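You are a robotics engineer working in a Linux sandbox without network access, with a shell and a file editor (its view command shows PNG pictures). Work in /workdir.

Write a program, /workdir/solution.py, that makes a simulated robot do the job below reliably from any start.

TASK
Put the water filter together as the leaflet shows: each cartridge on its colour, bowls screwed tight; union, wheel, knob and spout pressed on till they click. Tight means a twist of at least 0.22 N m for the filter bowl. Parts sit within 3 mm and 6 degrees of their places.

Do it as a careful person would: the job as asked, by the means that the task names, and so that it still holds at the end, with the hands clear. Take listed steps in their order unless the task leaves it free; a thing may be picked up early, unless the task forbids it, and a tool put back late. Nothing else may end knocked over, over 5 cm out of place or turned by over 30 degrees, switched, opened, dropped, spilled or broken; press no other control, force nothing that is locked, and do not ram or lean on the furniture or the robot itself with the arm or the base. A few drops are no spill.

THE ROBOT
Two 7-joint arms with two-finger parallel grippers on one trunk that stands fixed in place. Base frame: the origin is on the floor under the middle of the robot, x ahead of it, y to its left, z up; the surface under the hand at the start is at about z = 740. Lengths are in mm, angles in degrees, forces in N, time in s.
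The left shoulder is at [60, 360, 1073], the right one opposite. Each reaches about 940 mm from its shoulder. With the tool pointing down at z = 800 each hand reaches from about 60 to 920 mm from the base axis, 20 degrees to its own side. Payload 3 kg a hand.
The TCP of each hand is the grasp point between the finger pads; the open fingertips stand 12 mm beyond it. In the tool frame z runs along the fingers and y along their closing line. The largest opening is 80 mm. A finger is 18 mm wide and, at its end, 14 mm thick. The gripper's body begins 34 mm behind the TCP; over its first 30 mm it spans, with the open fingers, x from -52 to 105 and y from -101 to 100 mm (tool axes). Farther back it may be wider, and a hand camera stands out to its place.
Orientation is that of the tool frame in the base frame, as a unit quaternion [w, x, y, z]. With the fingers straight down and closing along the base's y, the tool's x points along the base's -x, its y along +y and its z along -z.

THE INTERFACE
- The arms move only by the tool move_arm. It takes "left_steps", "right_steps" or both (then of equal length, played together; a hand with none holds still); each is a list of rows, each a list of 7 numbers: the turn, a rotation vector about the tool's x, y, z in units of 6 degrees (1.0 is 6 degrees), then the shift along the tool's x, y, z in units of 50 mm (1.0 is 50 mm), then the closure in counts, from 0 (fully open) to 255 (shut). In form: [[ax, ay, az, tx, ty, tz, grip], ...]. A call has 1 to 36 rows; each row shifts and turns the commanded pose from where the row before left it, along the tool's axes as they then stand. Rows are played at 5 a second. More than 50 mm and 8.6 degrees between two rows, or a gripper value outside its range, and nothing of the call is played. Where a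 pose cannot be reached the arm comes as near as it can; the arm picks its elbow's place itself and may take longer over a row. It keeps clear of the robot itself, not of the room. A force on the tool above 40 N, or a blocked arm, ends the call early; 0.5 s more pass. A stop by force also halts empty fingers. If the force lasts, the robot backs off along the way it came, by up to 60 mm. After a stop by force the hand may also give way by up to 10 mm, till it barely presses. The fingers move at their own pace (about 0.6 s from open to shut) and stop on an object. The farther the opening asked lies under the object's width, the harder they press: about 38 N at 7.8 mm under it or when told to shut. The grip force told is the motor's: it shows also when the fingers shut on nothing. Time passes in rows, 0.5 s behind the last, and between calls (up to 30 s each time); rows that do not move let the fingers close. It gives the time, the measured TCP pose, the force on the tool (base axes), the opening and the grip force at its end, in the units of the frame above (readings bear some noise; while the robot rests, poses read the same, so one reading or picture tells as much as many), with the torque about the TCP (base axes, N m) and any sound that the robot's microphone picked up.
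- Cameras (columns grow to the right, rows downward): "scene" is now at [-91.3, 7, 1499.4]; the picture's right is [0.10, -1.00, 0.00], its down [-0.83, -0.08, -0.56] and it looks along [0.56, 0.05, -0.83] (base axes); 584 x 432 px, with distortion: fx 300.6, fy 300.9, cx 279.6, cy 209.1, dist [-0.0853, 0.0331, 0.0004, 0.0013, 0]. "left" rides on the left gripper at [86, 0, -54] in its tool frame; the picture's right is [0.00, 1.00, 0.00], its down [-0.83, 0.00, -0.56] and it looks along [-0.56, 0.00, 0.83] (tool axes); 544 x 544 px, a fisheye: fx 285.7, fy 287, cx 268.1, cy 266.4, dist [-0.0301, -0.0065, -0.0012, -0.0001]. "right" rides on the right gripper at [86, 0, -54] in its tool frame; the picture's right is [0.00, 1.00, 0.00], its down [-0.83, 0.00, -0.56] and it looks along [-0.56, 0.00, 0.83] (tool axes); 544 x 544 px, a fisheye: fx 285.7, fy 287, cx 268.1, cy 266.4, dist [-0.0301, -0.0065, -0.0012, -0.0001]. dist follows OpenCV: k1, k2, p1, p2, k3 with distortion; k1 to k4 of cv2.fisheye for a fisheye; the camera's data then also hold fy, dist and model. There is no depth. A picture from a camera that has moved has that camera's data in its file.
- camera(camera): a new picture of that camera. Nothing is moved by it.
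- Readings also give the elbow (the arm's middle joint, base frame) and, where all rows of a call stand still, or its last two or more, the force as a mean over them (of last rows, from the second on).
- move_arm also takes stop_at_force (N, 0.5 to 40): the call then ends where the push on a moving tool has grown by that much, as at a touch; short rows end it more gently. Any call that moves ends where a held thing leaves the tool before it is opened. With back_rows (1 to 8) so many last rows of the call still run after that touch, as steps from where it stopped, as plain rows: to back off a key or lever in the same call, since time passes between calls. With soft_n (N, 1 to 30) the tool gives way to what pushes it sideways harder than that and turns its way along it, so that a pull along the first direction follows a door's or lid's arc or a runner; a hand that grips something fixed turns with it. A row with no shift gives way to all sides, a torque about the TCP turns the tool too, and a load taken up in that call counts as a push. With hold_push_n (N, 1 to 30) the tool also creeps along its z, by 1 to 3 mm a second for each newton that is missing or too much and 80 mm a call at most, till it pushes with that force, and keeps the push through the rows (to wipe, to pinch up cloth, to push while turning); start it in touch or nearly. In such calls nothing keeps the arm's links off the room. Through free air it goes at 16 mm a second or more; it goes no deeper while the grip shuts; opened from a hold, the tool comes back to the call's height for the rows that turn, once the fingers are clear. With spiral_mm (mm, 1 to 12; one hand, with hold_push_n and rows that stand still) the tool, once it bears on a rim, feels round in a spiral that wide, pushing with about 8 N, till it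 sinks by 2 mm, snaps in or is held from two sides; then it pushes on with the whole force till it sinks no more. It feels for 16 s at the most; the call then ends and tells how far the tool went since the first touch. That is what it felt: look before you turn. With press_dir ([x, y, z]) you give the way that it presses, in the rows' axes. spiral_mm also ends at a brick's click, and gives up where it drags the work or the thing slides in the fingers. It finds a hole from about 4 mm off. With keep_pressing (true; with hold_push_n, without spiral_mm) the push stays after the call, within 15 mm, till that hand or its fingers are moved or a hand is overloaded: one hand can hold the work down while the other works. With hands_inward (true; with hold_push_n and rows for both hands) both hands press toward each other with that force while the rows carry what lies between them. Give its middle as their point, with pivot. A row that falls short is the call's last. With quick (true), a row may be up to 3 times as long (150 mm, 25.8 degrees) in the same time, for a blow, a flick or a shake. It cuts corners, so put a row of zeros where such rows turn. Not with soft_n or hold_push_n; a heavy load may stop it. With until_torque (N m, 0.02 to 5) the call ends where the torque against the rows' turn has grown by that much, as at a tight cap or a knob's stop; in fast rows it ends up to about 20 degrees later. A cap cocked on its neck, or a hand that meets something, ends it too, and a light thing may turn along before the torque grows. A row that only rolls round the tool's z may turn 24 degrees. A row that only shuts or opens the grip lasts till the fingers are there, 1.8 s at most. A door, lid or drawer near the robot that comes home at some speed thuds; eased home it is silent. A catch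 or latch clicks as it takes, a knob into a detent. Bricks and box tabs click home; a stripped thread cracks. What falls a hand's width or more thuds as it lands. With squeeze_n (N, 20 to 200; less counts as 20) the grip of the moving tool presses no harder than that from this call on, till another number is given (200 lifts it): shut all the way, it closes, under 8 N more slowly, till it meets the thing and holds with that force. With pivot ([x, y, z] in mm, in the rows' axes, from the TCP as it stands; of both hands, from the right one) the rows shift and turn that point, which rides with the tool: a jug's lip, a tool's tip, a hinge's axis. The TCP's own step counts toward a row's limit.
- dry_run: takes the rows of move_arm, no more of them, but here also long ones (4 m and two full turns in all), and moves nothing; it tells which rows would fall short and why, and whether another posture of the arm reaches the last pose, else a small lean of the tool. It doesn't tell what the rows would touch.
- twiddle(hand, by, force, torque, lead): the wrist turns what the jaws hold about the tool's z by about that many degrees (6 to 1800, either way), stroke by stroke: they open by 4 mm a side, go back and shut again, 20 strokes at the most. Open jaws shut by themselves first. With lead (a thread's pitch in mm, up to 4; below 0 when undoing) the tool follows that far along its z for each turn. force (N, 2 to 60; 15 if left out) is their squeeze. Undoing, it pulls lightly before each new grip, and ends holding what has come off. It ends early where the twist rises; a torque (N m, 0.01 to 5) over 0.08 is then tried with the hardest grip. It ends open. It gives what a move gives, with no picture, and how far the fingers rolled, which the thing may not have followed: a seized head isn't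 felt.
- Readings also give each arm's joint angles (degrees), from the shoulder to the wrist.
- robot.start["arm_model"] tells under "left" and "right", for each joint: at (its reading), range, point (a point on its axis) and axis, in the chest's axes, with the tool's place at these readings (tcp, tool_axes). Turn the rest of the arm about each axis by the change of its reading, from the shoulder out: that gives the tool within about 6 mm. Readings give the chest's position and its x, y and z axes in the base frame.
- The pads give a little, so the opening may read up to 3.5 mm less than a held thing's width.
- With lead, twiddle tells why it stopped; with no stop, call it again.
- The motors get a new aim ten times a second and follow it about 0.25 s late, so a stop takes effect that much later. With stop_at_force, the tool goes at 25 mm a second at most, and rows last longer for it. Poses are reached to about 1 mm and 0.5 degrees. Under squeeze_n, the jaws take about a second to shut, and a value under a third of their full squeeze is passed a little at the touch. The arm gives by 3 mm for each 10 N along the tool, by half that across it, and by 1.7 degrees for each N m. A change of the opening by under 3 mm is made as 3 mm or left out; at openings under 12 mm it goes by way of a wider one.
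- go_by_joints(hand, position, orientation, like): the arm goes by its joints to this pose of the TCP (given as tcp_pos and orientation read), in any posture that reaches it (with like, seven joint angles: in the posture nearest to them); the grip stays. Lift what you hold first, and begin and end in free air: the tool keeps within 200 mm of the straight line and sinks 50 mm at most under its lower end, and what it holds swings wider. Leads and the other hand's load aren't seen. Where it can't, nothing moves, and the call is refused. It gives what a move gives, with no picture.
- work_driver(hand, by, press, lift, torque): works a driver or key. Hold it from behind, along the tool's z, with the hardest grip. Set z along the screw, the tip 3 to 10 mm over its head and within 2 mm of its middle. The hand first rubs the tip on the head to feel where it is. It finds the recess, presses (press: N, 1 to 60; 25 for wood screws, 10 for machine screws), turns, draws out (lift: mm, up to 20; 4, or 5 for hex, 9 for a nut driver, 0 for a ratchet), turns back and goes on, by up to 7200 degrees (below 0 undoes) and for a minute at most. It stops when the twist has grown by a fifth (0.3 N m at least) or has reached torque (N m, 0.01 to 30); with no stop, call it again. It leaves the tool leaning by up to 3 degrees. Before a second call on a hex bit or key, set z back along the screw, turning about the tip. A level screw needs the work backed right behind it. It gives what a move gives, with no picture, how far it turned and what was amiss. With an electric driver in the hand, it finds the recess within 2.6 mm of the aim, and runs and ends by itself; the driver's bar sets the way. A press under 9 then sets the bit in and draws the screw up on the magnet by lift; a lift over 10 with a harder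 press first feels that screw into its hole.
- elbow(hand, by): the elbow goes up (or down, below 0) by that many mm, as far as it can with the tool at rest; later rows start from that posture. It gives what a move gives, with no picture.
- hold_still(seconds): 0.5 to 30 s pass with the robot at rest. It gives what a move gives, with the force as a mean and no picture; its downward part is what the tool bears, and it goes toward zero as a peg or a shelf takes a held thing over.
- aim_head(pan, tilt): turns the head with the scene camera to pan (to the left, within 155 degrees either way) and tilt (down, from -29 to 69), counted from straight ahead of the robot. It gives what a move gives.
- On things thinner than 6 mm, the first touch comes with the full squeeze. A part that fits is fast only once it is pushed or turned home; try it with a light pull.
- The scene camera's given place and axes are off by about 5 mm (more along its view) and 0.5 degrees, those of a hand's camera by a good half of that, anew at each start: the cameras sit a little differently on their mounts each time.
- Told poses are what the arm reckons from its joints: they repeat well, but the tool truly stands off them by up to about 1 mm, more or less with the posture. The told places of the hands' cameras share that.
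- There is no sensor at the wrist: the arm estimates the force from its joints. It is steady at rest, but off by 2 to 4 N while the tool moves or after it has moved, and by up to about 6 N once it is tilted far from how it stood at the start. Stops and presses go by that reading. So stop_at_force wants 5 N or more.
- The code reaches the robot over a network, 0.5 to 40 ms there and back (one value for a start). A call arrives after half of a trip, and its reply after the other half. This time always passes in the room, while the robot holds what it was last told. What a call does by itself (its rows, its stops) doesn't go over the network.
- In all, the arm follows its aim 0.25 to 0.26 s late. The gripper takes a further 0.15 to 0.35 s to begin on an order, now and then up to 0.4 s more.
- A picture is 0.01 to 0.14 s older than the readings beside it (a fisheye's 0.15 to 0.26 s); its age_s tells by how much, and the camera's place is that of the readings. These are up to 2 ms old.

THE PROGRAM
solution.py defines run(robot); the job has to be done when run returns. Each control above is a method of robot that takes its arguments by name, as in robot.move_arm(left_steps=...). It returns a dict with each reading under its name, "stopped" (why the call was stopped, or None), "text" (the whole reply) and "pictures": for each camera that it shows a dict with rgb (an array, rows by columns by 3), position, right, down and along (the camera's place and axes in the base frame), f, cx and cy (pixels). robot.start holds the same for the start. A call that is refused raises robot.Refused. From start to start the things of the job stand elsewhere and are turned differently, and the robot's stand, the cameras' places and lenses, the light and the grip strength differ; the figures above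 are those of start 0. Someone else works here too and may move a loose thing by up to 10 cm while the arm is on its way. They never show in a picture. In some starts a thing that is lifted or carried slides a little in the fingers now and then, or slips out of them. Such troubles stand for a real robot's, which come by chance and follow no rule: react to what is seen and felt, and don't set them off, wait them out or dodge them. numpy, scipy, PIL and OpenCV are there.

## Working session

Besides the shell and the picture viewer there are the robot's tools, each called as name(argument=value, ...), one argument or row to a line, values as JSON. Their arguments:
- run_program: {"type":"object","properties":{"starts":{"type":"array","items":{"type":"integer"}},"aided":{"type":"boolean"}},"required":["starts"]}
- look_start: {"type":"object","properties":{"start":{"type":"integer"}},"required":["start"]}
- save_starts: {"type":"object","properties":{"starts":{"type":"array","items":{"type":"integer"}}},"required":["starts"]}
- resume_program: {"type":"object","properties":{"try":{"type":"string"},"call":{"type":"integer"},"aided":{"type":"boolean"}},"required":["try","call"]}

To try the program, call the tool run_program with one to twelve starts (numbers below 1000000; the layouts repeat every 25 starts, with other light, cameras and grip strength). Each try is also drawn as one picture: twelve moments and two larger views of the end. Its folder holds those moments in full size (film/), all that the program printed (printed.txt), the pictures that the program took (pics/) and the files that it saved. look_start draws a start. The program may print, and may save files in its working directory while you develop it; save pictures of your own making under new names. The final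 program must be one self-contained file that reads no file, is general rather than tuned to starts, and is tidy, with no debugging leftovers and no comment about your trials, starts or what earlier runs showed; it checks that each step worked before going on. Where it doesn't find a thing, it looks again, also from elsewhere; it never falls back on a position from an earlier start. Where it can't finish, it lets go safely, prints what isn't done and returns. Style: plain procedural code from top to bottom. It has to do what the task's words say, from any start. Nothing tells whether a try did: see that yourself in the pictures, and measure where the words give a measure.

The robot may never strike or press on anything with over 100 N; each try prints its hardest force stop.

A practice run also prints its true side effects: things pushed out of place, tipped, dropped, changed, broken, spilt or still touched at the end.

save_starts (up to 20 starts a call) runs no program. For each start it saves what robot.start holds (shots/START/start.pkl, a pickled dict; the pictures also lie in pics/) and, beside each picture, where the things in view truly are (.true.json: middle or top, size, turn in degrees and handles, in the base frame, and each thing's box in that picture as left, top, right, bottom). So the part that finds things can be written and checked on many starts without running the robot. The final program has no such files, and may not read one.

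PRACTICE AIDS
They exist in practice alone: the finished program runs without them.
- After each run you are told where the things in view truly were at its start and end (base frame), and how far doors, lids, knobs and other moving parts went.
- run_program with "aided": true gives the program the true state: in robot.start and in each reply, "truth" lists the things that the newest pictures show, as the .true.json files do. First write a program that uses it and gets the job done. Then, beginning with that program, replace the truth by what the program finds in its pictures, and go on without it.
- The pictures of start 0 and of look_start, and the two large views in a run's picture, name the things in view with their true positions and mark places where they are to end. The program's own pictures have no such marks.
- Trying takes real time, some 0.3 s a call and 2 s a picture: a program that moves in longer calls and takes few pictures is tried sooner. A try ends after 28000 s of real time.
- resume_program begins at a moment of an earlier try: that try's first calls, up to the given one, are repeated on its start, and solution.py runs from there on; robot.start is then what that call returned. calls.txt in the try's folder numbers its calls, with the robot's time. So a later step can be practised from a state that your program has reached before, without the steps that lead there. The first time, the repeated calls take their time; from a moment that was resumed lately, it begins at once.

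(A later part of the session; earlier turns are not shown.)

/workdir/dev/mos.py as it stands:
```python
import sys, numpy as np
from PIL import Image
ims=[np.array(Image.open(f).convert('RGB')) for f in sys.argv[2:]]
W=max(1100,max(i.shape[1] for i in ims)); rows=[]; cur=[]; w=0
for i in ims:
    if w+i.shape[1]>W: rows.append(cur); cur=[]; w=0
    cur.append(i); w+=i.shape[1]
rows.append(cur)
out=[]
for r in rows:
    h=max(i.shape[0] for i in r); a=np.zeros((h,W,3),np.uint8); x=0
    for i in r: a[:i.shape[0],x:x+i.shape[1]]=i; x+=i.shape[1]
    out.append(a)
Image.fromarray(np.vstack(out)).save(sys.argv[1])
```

```bash
cd /workdir; ls; ls runs | tail -12; wc -l src/*.py; ls runs/050_start128 | head -30
```

```text
all_true.txt
build.py
dev
mode.txt
pics
runs
shots
solution.py
src
start0
tools_list.py
045_start83
045_start87
045_start97
046_start78
047_start83
048_start87
049_start81
050_start128
050_start131
050_start133
050_start134
050_start144
    38 src/05_debug.py
    80 src/10_geometry.py
   129 src/20_shapes.py
   111 src/30_kit.py
   175 src/40_camera.py
   351 src/45_find.py
   155 src/50_arm.py
   130 src/55_room.py
   158 src/60_look.py
   244 src/70_plan.py
   229 src/80_handle.py
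   265 src/85_fit.py
   109 src/90_job.py
  2174 total
calls.txt
cell0.pkl.gz
cell1.pkl.gz
cell10.pkl.gz
cell11.pkl.gz
cell12.pkl.gz
cell13.pkl.gz
cell14.pkl.gz
cell15.pkl.gz
cell16.pkl.gz
cell2.pkl.gz
cell3.pkl.gz
cell4.pkl.gz
cell5.pkl.gz
cell6.pkl.gz
cell7.pkl.gz
cell8.pkl.gz
cell9.pkl.gz
cellS1.pkl.gz
film
film.png
log.txt
pics
printed.txt
s000_inspect_seal.jpg
s001_pregrasp_seal.jpg
s002_hover_seal.jpg
s003_fit_seal.jpg
s004_fit_seal.jpg
s005_inspect_seal.jpg
```

View /workdir/runs/050_start128/film.png

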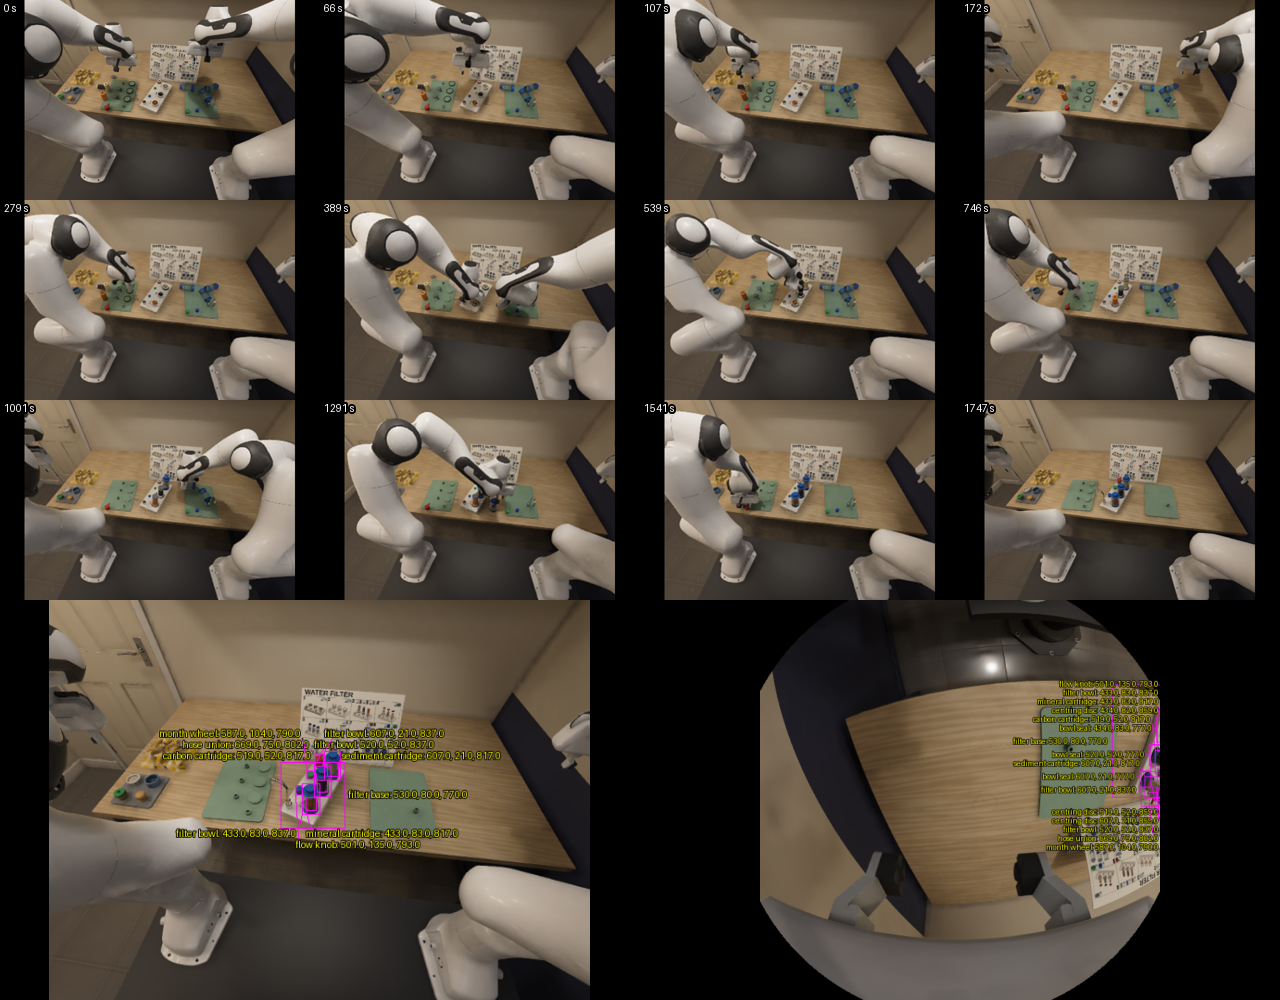

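```bash
cd /workdir; ls runs/050_start128/film; python -c "
from PIL import Image
import glob
for f in sorted(glob.glob('runs/050_start128/film/*'))[-3:]:
    print(f, Image.open(f).size if f.endswith('png') or f.endswith('jpg') else '')
print(Image.open('runs/050_start128/film.png').size)"
```

```text
00_0s.png
01_66s.png
02_107s.png
03_172s.png
04_279s.png
05_389s.png
06_539s.png
07_746s.png
08_1001s.png
09_1291s.png
10_1541s.png
11_1747s.png
runs/050_start128/film/09_1291s.png (640, 400)
runs/050_start128/film/10_1541s.png (640, 400)
runs/050_start128/film/11_1747s.png (640, 400)
(1280, 1000)
```

```bash
cd /workdir; for s in 128 131 133 134 144; do ls runs/050_start$s/s*.jpg | tail -2; done; python dev/mos.py /tmp/m.png $(for s in 128 131 133 134 144; do ls runs/050_start$s/s*.jpg | tail -1; done)
```

```text
runs/050_start128/s084_hover_spout.jpg
runs/050_start128/s085_fit_spout.jpg
runs/050_start131/s080_hover_spout.jpg
runs/050_start131/s081_fit_spout.jpg
runs/050_start133/s088_hover_spout.jpg
runs/050_start133/s089_fit_spout.jpg
runs/050_start134/s077_hover_spout.jpg
runs/050_start134/s078_fit_spout.jpg
runs/050_start144/s086_hover_spout.jpg
runs/050_start144/s087_fit_spout.jpg
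Added (before run 036): watch_load/side_view stereo, floors, ON_BASE search, nudge, TIGHT_GAP; stop.txt now holds a step name to stop at. Planned: two-hand handover for upside-down parts / lying spout.
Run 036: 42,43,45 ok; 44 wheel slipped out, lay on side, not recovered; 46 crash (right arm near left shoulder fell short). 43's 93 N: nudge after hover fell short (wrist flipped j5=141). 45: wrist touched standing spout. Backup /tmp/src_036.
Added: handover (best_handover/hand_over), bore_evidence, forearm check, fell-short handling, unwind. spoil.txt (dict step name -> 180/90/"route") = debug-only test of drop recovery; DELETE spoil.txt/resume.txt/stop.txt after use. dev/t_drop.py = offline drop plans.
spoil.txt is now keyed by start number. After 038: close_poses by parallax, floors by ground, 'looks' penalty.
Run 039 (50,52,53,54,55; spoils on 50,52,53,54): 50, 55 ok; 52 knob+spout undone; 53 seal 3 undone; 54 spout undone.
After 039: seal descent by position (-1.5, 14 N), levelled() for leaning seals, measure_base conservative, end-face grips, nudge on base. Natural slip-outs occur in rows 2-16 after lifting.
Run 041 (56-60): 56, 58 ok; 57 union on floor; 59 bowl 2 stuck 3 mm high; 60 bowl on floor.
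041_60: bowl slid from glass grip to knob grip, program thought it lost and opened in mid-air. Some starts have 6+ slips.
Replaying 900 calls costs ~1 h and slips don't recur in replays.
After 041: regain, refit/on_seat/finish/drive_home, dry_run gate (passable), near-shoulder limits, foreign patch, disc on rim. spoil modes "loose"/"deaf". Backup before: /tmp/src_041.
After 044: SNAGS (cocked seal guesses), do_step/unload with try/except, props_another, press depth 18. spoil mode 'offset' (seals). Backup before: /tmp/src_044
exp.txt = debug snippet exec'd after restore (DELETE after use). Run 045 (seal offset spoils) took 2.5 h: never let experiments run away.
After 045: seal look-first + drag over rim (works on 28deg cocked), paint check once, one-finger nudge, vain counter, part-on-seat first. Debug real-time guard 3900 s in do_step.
```

View /tmp/m.png

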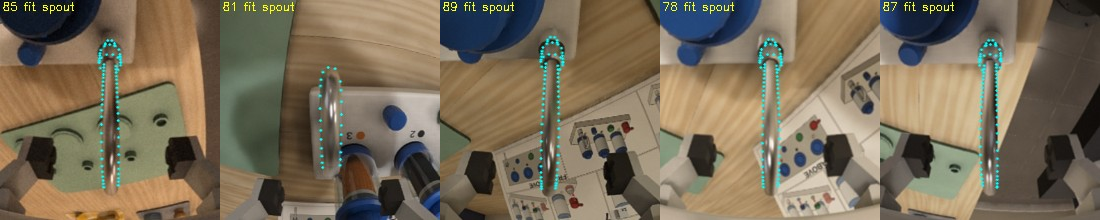

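```bash
cd /workdir; wc -c src/*.py; cat build.py; cat src/05_debug.py src/10_geometry.py src/20_shapes.py src/30_kit.py
```

```text
  4738 src/05_debug.py
  2026 src/10_geometry.py
  7025 src/20_shapes.py
  6477 src/30_kit.py
  9920 src/40_camera.py
 19585 src/45_find.py
  8782 src/50_arm.py
  6063 src/55_room.py
  9377 src/60_look.py
 15961 src/70_plan.py
 12075 src/80_handle.py
 14249 src/85_fit.py
  5664 src/90_job.py
121942 total
import glob, re, sys
final = len(sys.argv) > 1 and sys.argv[1] == 'final'
files = sorted(glob.glob('/workdir/src/[0-9]*.py'))
parts = [open(f).read().strip('\n') for f in files]
if final:
    parts = ['\n'.join(l for l in p.split('\n') if not l.rstrip().endswith('#DEBUG')).strip('\n') for p in parts]
open('/workdir/solution.py', 'w').write('\n\n\n'.join(p for p in parts if p) + '\n')
import os, time, pickle, gzip  #DEBUG
from PIL import Image  #DEBUG
DEBUG = {"n": 0, "t0": time.time()}  #DEBUG
TRUE_KIND = {'bowl seal':'seal','sediment cartridge':'cream','carbon cartridge':'black','mineral cartridge':'orange','centring disc':'disc','filter bowl':'bowl','inlet strainer':'strainer','hose union':'union','month wheel':'wheel','flow knob':'knob','filter base':'base'}  #DEBUG
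def note(*a):  #DEBUG
    with open("log.txt", "a") as f: print(*[np.round(x, 1) if isinstance(x, (np.ndarray, float, np.floating)) else x for x in a], file=f)  #DEBUG
def check(cell, t):  #DEBUG
    m = middle_of(t); s = f"r{t.get('rating', 0):.2f}"; c = [x for x in cell["reading"].get("truth", []) + (DEBUG.get("truth0", []) if not cell["fitted"] else []) if TRUE_KIND.get(x["name"], x["name"].split()[-1]) == t["kind"]]  #DEBUG
    if not c: return s + f" {m.round().astype(int).tolist()} t{tilt_of(t['pose']):.0f}"  #DEBUG
    x = min(c, key=lambda x: np.linalg.norm(m - x["centre"]))  #DEBUG
    return s + f" d{np.linalg.norm(m - x['centre']):.1f} t{tilt_of(t['pose']):.0f}/{x['tilt']}" + (f" y{wrap(heading(t['pose'][:3, 0]) - x['yaw']):.0f}" if t["kind"] in TURNED else "")  #DEBUG
def snap(views, things, tag, size=220):  #DEBUG
    ims = []  #DEBUG
    for v in views:  #DEBUG
        t = things[0]; c = project(v, middle_of(t)[None])[0]; r = min(260, (SHAPES[t["kind"]]["radius"] + 14) * 290 / np.linalg.norm(v["pose"][:3, 3] - middle_of(t))); k = size / 2 / r  #DEBUG
        im = cv2.warpAffine(v["rgb"], np.array([[k, 0, (r - c[0]) * k], [0, k, (r - c[1]) * k]]), (size, size), flags=cv2.INTER_AREA)  #DEBUG
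        for u in things:  #DEBUG
            for p in seen_edges(SHAPES[u["kind"]], u["pose"], v, bodies(o for o in things if o is not u))[1][::2]: cv2.circle(im, tuple(int(x) for x in np.round((p - c + r) * k * 16)), 12, (0, 255, 255), -1, cv2.LINE_AA, 4)  #DEBUG
        cv2.putText(im, f"{DEBUG['n']} {tag} {things[0]['kind']}", (2, 10), 0, .38, (255, 255, 0), 1); ims.append(im)  #DEBUG
    Image.fromarray(np.hstack(ims)).save(f"s{DEBUG['n']:03d}_{tag}_{things[0]['kind']}.jpg", quality=90); DEBUG["n"] += 1  #DEBUG
def keep(cell, name=None):  #DEBUG
    pickle.dump({"calls": DEBUG.get("calls", 0)} | {k: v for k, v in cell.items() if k not in ("robot", "reading", "ground", "clutter", "bare")} | {k: (cell[k].astype(np.float16) if k != "bare" else np.packbits(cell[k])) for k in ("ground", "clutter", "bare") if k in cell}, gzip.open(f"cell{name or len(cell['fitted'])}.pkl.gz", "wb"))  #DEBUG
def spoil_mode(step):  #DEBUG
    plan = eval(open("/workdir/spoil.txt").read()).get(int(os.getcwd().split("start")[-1].split("_")[0].split("/")[0]), {}) if os.path.exists("/workdir/spoil.txt") else {}  #DEBUG
    return None if step["name"] in DEBUG.setdefault("spoilt", set()) else plan.get(step["name"])  #DEBUG
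def spoil_plan(cell, step, thing, hand, move):  #DEBUG
    if spoil_mode(step) in (None, "route", "loose", "deaf", "offset"): return move  #DEBUG
    kind, starts = step["kind"], [{**s, OTHER[hand]: s[hand] + np.inf} for s in starts_of(cell, thing)]; stops = stops_for(cell, kind, spoil_mode(step), [cell["base"]["pose"][:3, 3], middle_of(thing) * [1, 0.5, 1]]); DEBUG["spoilt"].add(step["name"])  #DEBUG
    new = min(best_move(kind, starts, stops), best_handover(cell, kind, starts, stops), key=lambda m: m["cost"]); note("SPOIL", step["name"], new["cost"]); cell["unsure"] = True  #DEBUG
    return new if np.isfinite(new["cost"]) else move  #DEBUG
def spoil_carry(cell, step, hand, move):  #DEBUG
    if spoil_mode(step) != "route": return  #DEBUG
    DEBUG["spoilt"].add(step["name"]); park(cell, OTHER[hand]); goal = move["to"] @ move["grip"]; path = route(cell, hand, at_least(goal, safe_height(cell, hand, [goal])))  #DEBUG
    k = int(np.random.default_rng().integers(1, len(path))); cell["opening"][hand] = 0; follow(cell, hand, path[:k + 1]); set_jaws(cell, hand, move["width"] + 12); note("SPOIL dropped at", load_pose(cell, hand)[:3, 3])  #DEBUG
def restore(cell):  #DEBUG
    if not os.path.exists("/workdir/resume.txt") or cell["reading"]["time_s"] < 1: return 0  #DEBUG
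    cell.update(pickle.load(gzip.open(open("/workdir/resume.txt").read().strip().replace("*", os.getcwd().split("start")[-1].split("/")[0])))); cell["ground"] = np.float32(cell["ground"]); cell["clutter"] = np.float32(cell["clutter"])  #DEBUG
    cell["bare"] = np.unpackbits(cell["bare"])[:cell["ground"].size].reshape(cell["ground"].shape) > 0; DEBUG["calls"] = cell.pop("calls"); cell["missed"] = [m for m in cell["missed"] if isinstance(m, tuple)]; cell.setdefault("table", ndimage.binary_fill_holes(ndimage.binary_closing(cell["bare"] | (cell["ground"] > TABLE), iterations=5))); return len(cell["fitted"])  #DEBUG
import functools
import itertools

import cv2
import numpy as np
from scipy import ndimage
from scipy.optimize import least_squares
from scipy.spatial import cKDTree
from scipy.spatial.transform import Rotation

# ---------------------------------------------------------------------------
# Geometry. A pose is a 4 x 4 matrix; lengths are in mm, angles in degrees.
# ---------------------------------------------------------------------------

X, Y, Z = np.eye(3)
DOWN = np.diag([-1.0, 1.0, -1.0])
RANDOM = np.random.default_rng(0)


def unit(v):
    v = np.asarray(v, float)
    return v / (np.linalg.norm(v, axis=-1, keepdims=True) + 1e-12)


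def turn(vector):
    return Rotation.from_rotvec(np.asarray(vector, float), degrees=True).as_matrix()


def turn_vector(rotation):
    return Rotation.from_matrix(rotation).as_rotvec(degrees=True)


def angle_between(a, b):
    return np.degrees(np.arccos(np.clip(unit(a) @ unit(b), -1, 1)))


def turn_onto(a, b):
    """The shortest rotation that takes direction a to direction b."""
    axis = np.cross(a, b)
    if np.linalg.norm(axis) < 1e-9:
        axis = np.cross(a, [0.3, 0.5, 0.8])
    return turn(unit(axis) * angle_between(a, b))


def heading(v):
    return np.degrees(np.arctan2(v[1], v[0]))


def wrap(angle):
    return (angle + 180) % 360 - 180


def pose_of(place=(0, 0, 0), rotation=np.eye(3)):
    pose = np.eye(4)
    pose[:3, :3], pose[:3, 3] = rotation, place
    return pose


def inverse(pose):
    return pose_of(-pose[:3, :3].T @ pose[:3, 3], pose[:3, :3].T)


def apply(pose, points):
    return np.asarray(points, float) @ pose[:3, :3].T + pose[:3, 3]


def shifted(pose, by):
    return pose_of(pose[:3, 3] + by, pose[:3, :3])


def nudged(pose, twist, about):
    """The pose shifted by twist[:3] and turned by twist[3:] about a point."""
    rotation = turn(twist[3:])
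    return pose_of(about + twist[:3] + rotation @ (pose[:3, 3] - about), rotation @ pose[:3, :3])


def grid(*axes):
    return np.stack(np.meshgrid(*axes, indexing="ij"), -1)


# ---------------------------------------------------------------------------
# Shapes: turned profiles and boxes, each face with a paint.
# ---------------------------------------------------------------------------

PAINTS = ["white", "red", "green", "blue", "orange", "cream", "black", "grey", "metal", "mat", "wood", "glass"]
PAINT = {name: k for k, name in enumerate(PAINTS)}


def lathe(paint, profile, at=(0, 0, 0), axis=Z):
    """Faces of a profile of (radius, height[, paint from here on]) points, walked with the solid on the left."""
    faces = []
    for a, b in zip(profile, profile[1:]):
        paint = a[2] if len(a) > 2 else paint
        faces.append([*at, *unit(axis), a[0], a[1], b[0], b[1], PAINT[paint]])
    return faces


def pipe(paint, path, radius):
    return [lathe(paint, [(radius, 0), (radius, np.linalg.norm(b - a))], a, b - a) for a, b in zip(path, path[1:])]


def face_normal(face):
    return unit([face[9] - face[7], face[6] - face[8]])


def ring_of(face, radius, spacing, least):
    """Unit vectors all round a face's axis."""
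    count = max(least, int(2 * np.pi * radius / spacing))
    angles = (np.arange(count) + 0.5) * 2 * np.pi / count
    across = turn_onto(Z, face[3:6])
    return np.outer(np.cos(angles), across[:, 0]) + np.outer(np.sin(angles), across[:, 1])


def make_shape(lathes, boxes=(), spacing=2.5):
    """Gathers what seeing and planning need: faces, boxes, rim points, flank points and points on the skin."""
    rims, flanks, skin = [], [], []
    for faces in map(np.array, lathes):
        closed = np.allclose(faces[0, 6:8], faces[-1, 8:10])
        for a, b in zip(faces, np.roll(faces, -1, 0) if closed else faces[1:]):
            na, nb, out = face_normal(a), face_normal(b), ring_of(a, a[8], spacing, 14)
            convex = na[0] * nb[1] - na[1] * nb[0] > 0
            crease = a[10] != b[10] or (convex and na @ nb < 0.88)
            if a[8] > 0 and (crease or convex):
                rims.append(np.column_stack([a[:3] + a[9] * a[3:6] + a[8] * out, np.cross(a[3:6], out),
                                             na[0] * out + na[1] * a[3:6], nb[0] * out + nb[1] * a[3:6],
                                             np.full(len(out), crease)]))
        for face in faces:
            normal, length = face_normal(face), np.linalg.norm(face[8:10] - face[6:8])
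            count = max(1, round(length / spacing))
            for k in range(count):
                radius, height = face[6:8] + (face[8:10] - face[6:8]) * (k + 0.5) / count
                if normal[0] > 0.9 and length > 2:
                    flanks.append([*face[:6], radius, height, *normal])
                out = ring_of(face, radius, 1.6 * spacing, 5)
                skin.append(np.column_stack([face[:3] + height * face[3:6] + radius * out,
                                             normal[0] * out + normal[1] * face[3:6], np.full(len(out), face[10])]))
    for low, high, paint in boxes:
        for normal in (X, Y, Z, -X, -Y):
            start, stop = np.where(normal > 0, high, low), np.where(normal < 0, low, high)
            side = grid(*[np.linspace(a, b, int(np.ceil((b - a) / 7)) + 1) for a, b in zip(start, stop)])
            skin.append(np.array([[*point, *normal, PAINT[paint]] for point in side.reshape(-1, 3)]))
    skin = np.vstack(skin)
    middle = (skin[:, :3].min(0) + skin[:, :3].max(0)) / 2
    return {"faces": np.array(sum(lathes, [])).reshape(-1, 11), "boxes": list(boxes), "skin": skin,
            "rims": np.vstack(rims + [np.zeros((0, 13))]), "flanks": np.array(flanks).reshape(-1, 10),
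            "middle": middle, "radius": np.linalg.norm(skin[:, :3] - middle, axis=1).max() + 2}


def cast(shape, eye, rays):
    """Distance to, and paint of, the first opaque face along each ray; all in the shape's own frame."""
    faces = shape["faces"][shape["faces"][:, 10] != PAINT["glass"]]
    offset, axis = eye - faces[:, :3], faces[:, 3:6]
    r0, z0, r1, z1 = faces[:, 6:10].T
    height, climb, outward = (offset * axis).sum(1), rays @ axis.T, rays @ offset.T
    flat = np.abs(z1 - z0) < 1e-6
    slope = (r1 - r0) / np.where(flat, 1, z1 - z0)
    radius = r0 + slope * (height - z0)
    a, b, c = 1 - climb ** 2, outward - height * climb, (offset ** 2).sum(1) - height ** 2
    with np.errstate(all="ignore"):
        t = (z0 - height) / climb
        reached = a * t * t + 2 * b * t + c
        best = np.where(flat & (t > 0) & ((reached - r0 ** 2) * (reached - r1 ** 2) <= 0), t, np.inf)
        a, b, c = a - (slope * climb) ** 2, b - radius * slope * climb, c - radius ** 2
        root = np.sqrt(b * b - a * c)
        for t in ((-b - root) / a, (-b + root) / a):
            z = height + t * climb
            best = np.where(~flat & (t > 0) & ((z - z0) * (z - z1) <= 0) & (t < best), t, best)
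        paints = list(faces[:, 10])
        for low, high, paint in shape["boxes"]:
            t0, t1 = (low - eye) / rays, (high - eye) / rays
            near, far = np.minimum(t0, t1).max(1), np.maximum(t0, t1).min(1)
            best = np.column_stack([best, np.where((near < far) & (near > 0), near, np.inf)])
            paints.append(PAINT[paint])
    distance = best.min(1)
    return distance, np.where(np.isfinite(distance), np.array(paints, int)[best.argmin(1)], -1)


def cast_all(things, eye, rays):
    """The same for several (shape, pose) pairs, in the base frame."""
    distance, paint = np.full(len(rays), np.inf), np.full(len(rays), -1)
    for shape, pose in things:
        middle = pose[:3, :3] @ shape["middle"] + pose[:3, 3] - eye
        near = np.flatnonzero((rays @ middle) ** 2 > middle @ middle - shape["radius"] ** 2)
        if len(near):
            d, p = cast(shape, apply(inverse(pose), eye), rays[near] @ pose[:3, :3])
            first = d < distance[near]
            distance[near[first]], paint[near[first]] = d[first], p[first]
    return distance, paint


def outline(shape, eye):
    """Points and tangents of the edges that a shape shows to an eye, in its own frame."""
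    rims, flanks = shape["rims"], shape["flanks"]
    first, second = (((eye - rims[:, :3]) * rims[:, k:k + 3]).sum(1) > 0 for k in (6, 9))
    rims = rims[(first != second) | (first & (rims[:, 12] > 0))]
    origin, axis, (radius, height, outward, upward) = flanks[:, :3], flanks[:, 3:6], flanks[:, 6:].T
    eye_height = ((eye - origin) * axis).sum(1)
    toward = eye - origin - eye_height[:, None] * axis
    cosine = (radius * outward - upward * (eye_height - height)) / (np.linalg.norm(toward, axis=1) * outward + 1e-9)
    shown = np.abs(cosine) < 0.9
    points, tangents = [rims[:, :3]], [rims[:, 3:6]]
    for side in (-1, 1):
        sine = side * np.sqrt(np.clip(1 - cosine ** 2, 0, 1))
        out = cosine[:, None] * unit(toward) + sine[:, None] * np.cross(axis, unit(toward))
        points.append((origin + height[:, None] * axis + radius[:, None] * out)[shown])
        tangents.append((outward[:, None] * axis - upward[:, None] * out)[shown])
    return np.vstack(points), np.vstack(tangents)


# ---------------------------------------------------------------------------
# The kit. Each part stands along its z, with its origin under its middle.
# ---------------------------------------------------------------------------

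TABLE = 740.0
TRAY_TOP = TABLE + 8
PLATE = 35.2
NECKS = [(-92, 30), (0, 30), (92, 30)]
INLET, WHEEL_PIN, KNOB_PIN, SOCKET = (-123.9, -42), (-46, -42), (46, -42), (123.9, -42)
CARTRIDGES = ["cream", "black", "orange"]
TRAY = (320, 240)
FIXTURES = [("holder", -125, -60)] + [(kind, x, y) for kind, y in (("pedestal", -72), ("holder", 6)) for x in (-55, 30, 115)]
SPOUT_STAND = pose_of([-60, -50, 0], turn(Z * -90))
KEYED = ("union", "spout")
REVERSIBLE = (*CARTRIDGES, "strainer")

# The leaflet's steps in their order: what goes where on the base.
STEPS = [{"name": name, "kind": kind, "seat": pose_of([*spot, height])} for name, kind, spot, height in [
    *((f"seal {k + 1}", "seal", neck, PLATE) for k, neck in enumerate(NECKS)),
    *((f"{paint} cartridge", paint, neck, PLATE) for paint, neck in zip(CARTRIDGES, NECKS)),
    *((f"disc {k + 1}", "disc", neck, PLATE + 72.6) for k, neck in enumerate(NECKS)),
    *((f"bowl {k + 1}", "bowl", neck, 40) for k, neck in enumerate(NECKS)),
    ("strainer", "strainer", INLET, PLATE), ("union", "union", INLET, 46.3),
    ("wheel", "wheel", WHEEL_PIN, 41.3), ("knob", "knob", KNOB_PIN, 41.3), ("spout", "spout", SOCKET, 40)]]

# How far above its seat a part meets what takes it, and how far above its seat it is let go at the most.
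ENTRIES = {"seal": (18, 21), **{paint: (25.5, 4) for paint in CARTRIDGES}, "disc": (12.5, 4), "bowl": (13.5, 9),
           "strainer": (22, 12), "union": (11, 7), "wheel": (10.5, 6), "knob": (10.5, 6), "spout": (20, 10)}


def box(low, high, paint):
    return np.array(low, float), np.array(high, float), paint


def base_shape():
    flush, lathes = PLATE + 0.1, []
    for (x, y), paint in zip(NECKS, CARTRIDGES):
        lathes.append(lathe("white", [(24.35, PLATE), (24.35, 53.2), (20.4, 53.2), (20.4, flush, paint), (6, flush),
                                      (6, 58), (3.4, 60.6), (0, 60.6)], (x, y, 0)))
        lathes.append(lathe("white", [(7, flush), (5.8, flush, paint), (0, flush)], (x - 8, y - 40, 0)))
    lathes.append(lathe("white", [(18, PLATE), (16.7, PLATE, "red"), (16.7, 46.6), (12.95, 46.6, "white"), (12.95, 57.2),
                                  (7.3, 57.2), (7.3, PLATE)], (*INLET, 0)))
    for pin, paint in ((WHEEL_PIN, "green"), (KNOB_PIN, "blue")):
        lathes.append(lathe("white", [(12, PLATE), (10.85, PLATE, paint), (10.85, 40.85), (3.85, 40.85, "grey"),
                                      (3.85, 51.7), (0, 51.7)], (*pin, 0)))
    lathes.append(lathe("metal", [(11.6, PLATE), (11.6, 60), (6.85, 60), (6.85, PLATE)], (*SOCKET, 0)))
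    return make_shape(lathes, [box((-150, -70, 0), (150, 70, PLATE - 0.1), "white")])


def cap(paint, radius, height, chamfer):
    return lathe(paint, [(0, 0), (radius, 0), (radius, height - 0.7 * chamfer), (radius - 1.2 * chamfer, height), (0, height)])


def cartridge_shape(paint):
    return make_shape([lathe(paint, [(7.5, 0), (18.5, 0), (18.5, 1.4, "white"), (18.5, 7.4, paint), (18.5, 77.6, "white"),
                                     (18.5, 83.6, paint), (18.5, 85), (7.5, 85), (7.5, 0)])])


def spout_shape():
    rise = [(0, -29.5 + 29.5 * np.cos(a), 95.5 + 29.5 * np.sin(a)) for a in np.radians(np.arange(0, 91, 15))]
    fall = [(0, -47 + 15 * np.cos(a), 110 + 15 * np.sin(a)) for a in np.radians(np.arange(90, 181, 22.5))]
    foot = lathe("metal", [(0, 0), (4.7, 0), (4.7, 20.5), (9, 20.5), (9, 39.8), (4.9, 39.8)])
    mouth = lathe("metal", [(4.9, 0), (4.9, 17.5), (0, 17.5)], fall[-1], -Z)
    return make_shape([foot, mouth] + pipe("metal", np.array([(0, 0, 39.8), *rise, *fall]), 4.9))


def fixture(kind, x=0, y=0):
    profile = [(28, 0), (28, 8), (22.6, 8), (22.6, 10.7), (0, 10.7)] if kind == "pedestal" else [(10.3, 0), (10.3, 13), (6.6, 13), (6.6, 0)]
    return lathe("mat", profile, (x, y, 0))


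def leaflet_shape():
    corners = np.array([(6, -210, 0), (306, -210, 0), (306, 210, 0), (6, 210, 0), (6, -210, 0)], float)
    return make_shape(pipe("white", corners, 0.2), [box((0, -210, -1), (306, 210, 0), "white")], spacing=6)


SHAPES = {
    "base": base_shape(),
    "leaflet": leaflet_shape(),
    "holder": make_shape([fixture("holder")]),
    "pedestal": make_shape([fixture("pedestal")]),
    "fixtures": make_shape([fixture(*entry) for entry in FIXTURES]),
    "seal": make_shape([lathe("black", [(25.2, 0), (29.1, 0), (29.1, 4.9), (25.2, 4.9), (25.2, 0)])]),
    **{paint: cartridge_shape(paint) for paint in CARTRIDGES},
    "disc": make_shape([lathe("grey", [(0, 0), (6, 0), (6, 12.4), (20.9, 12.4), (20.9, 20.8), (18.8, 22), (0, 22)])]),
    "bowl": make_shape([lathe("blue", [(25.6, 0), (28.4, 0), (28.4, 18), (25.6, 18), (25.6, 0)]),
                        lathe("glass", [(28.5, 18), (28.5, 93)]),
                        lathe("blue", [(0, 93), (28.4, 93), (28.4, 98.5), (17.2, 98.5), (17.2, 114.4), (0, 114.4)])]),
    "strainer": make_shape([lathe("metal", [(0, 0), (6.7, 0), (6.7, 32.8), (0, 32.8)])]),
    "union": make_shape([cap("red", 16.9, 31.5, 2.8),
                         lathe("red", [(5.4, 16), (5.4, 26), (4.4, 34), (0, 34)], (0, 0, 23), -X)]),
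    "wheel": make_shape([cap("green", 15.9, 17, 1.5)]),
    "knob": make_shape([cap("blue", 12.6, 23.5, 1.5)]),
    "spout": spout_shape(),
}


def hand_boxes(width):
    """The gripper in its tool frame: fingers first, then body, connector, camera and wrist."""
    half = width / 2
    fingers = [box((-9, half, -6), (9, half + 14, 12), "black"), box((-10.5, half + 5, -14), (10.5, half + 20, -6), "white"),
               box((-10.5, half + 10, -35), (10.5, half + 27, -14), "white")]
    fingers += [box((low[0], -high[1], low[2]), (high[0], -low[1], high[2]), paint) for low, high, paint in fingers]
    return fingers + [box((-20, -102, -60), (20, 102, -34), "white"), box((-27, -102, -115), (27, 102, -60), "white"),
                      box((-54, -18, -80), (-20, 18, -43), "black"), box((70, -18, -84), (109, 18, -47), "black"),
                      box((27, -8, -100), (80, 8, -68), "black"), box((-46, -46, -270), (46, 46, -100), "white"),
                      box((-85, -85, -162), (0, 0, -116), "white")]


def hand_shape(width, count=None):
    return {"faces": np.zeros((0, 11)), "boxes": hand_boxes(width)[:count], "middle": np.zeros(3), "radius": 1e4}
```

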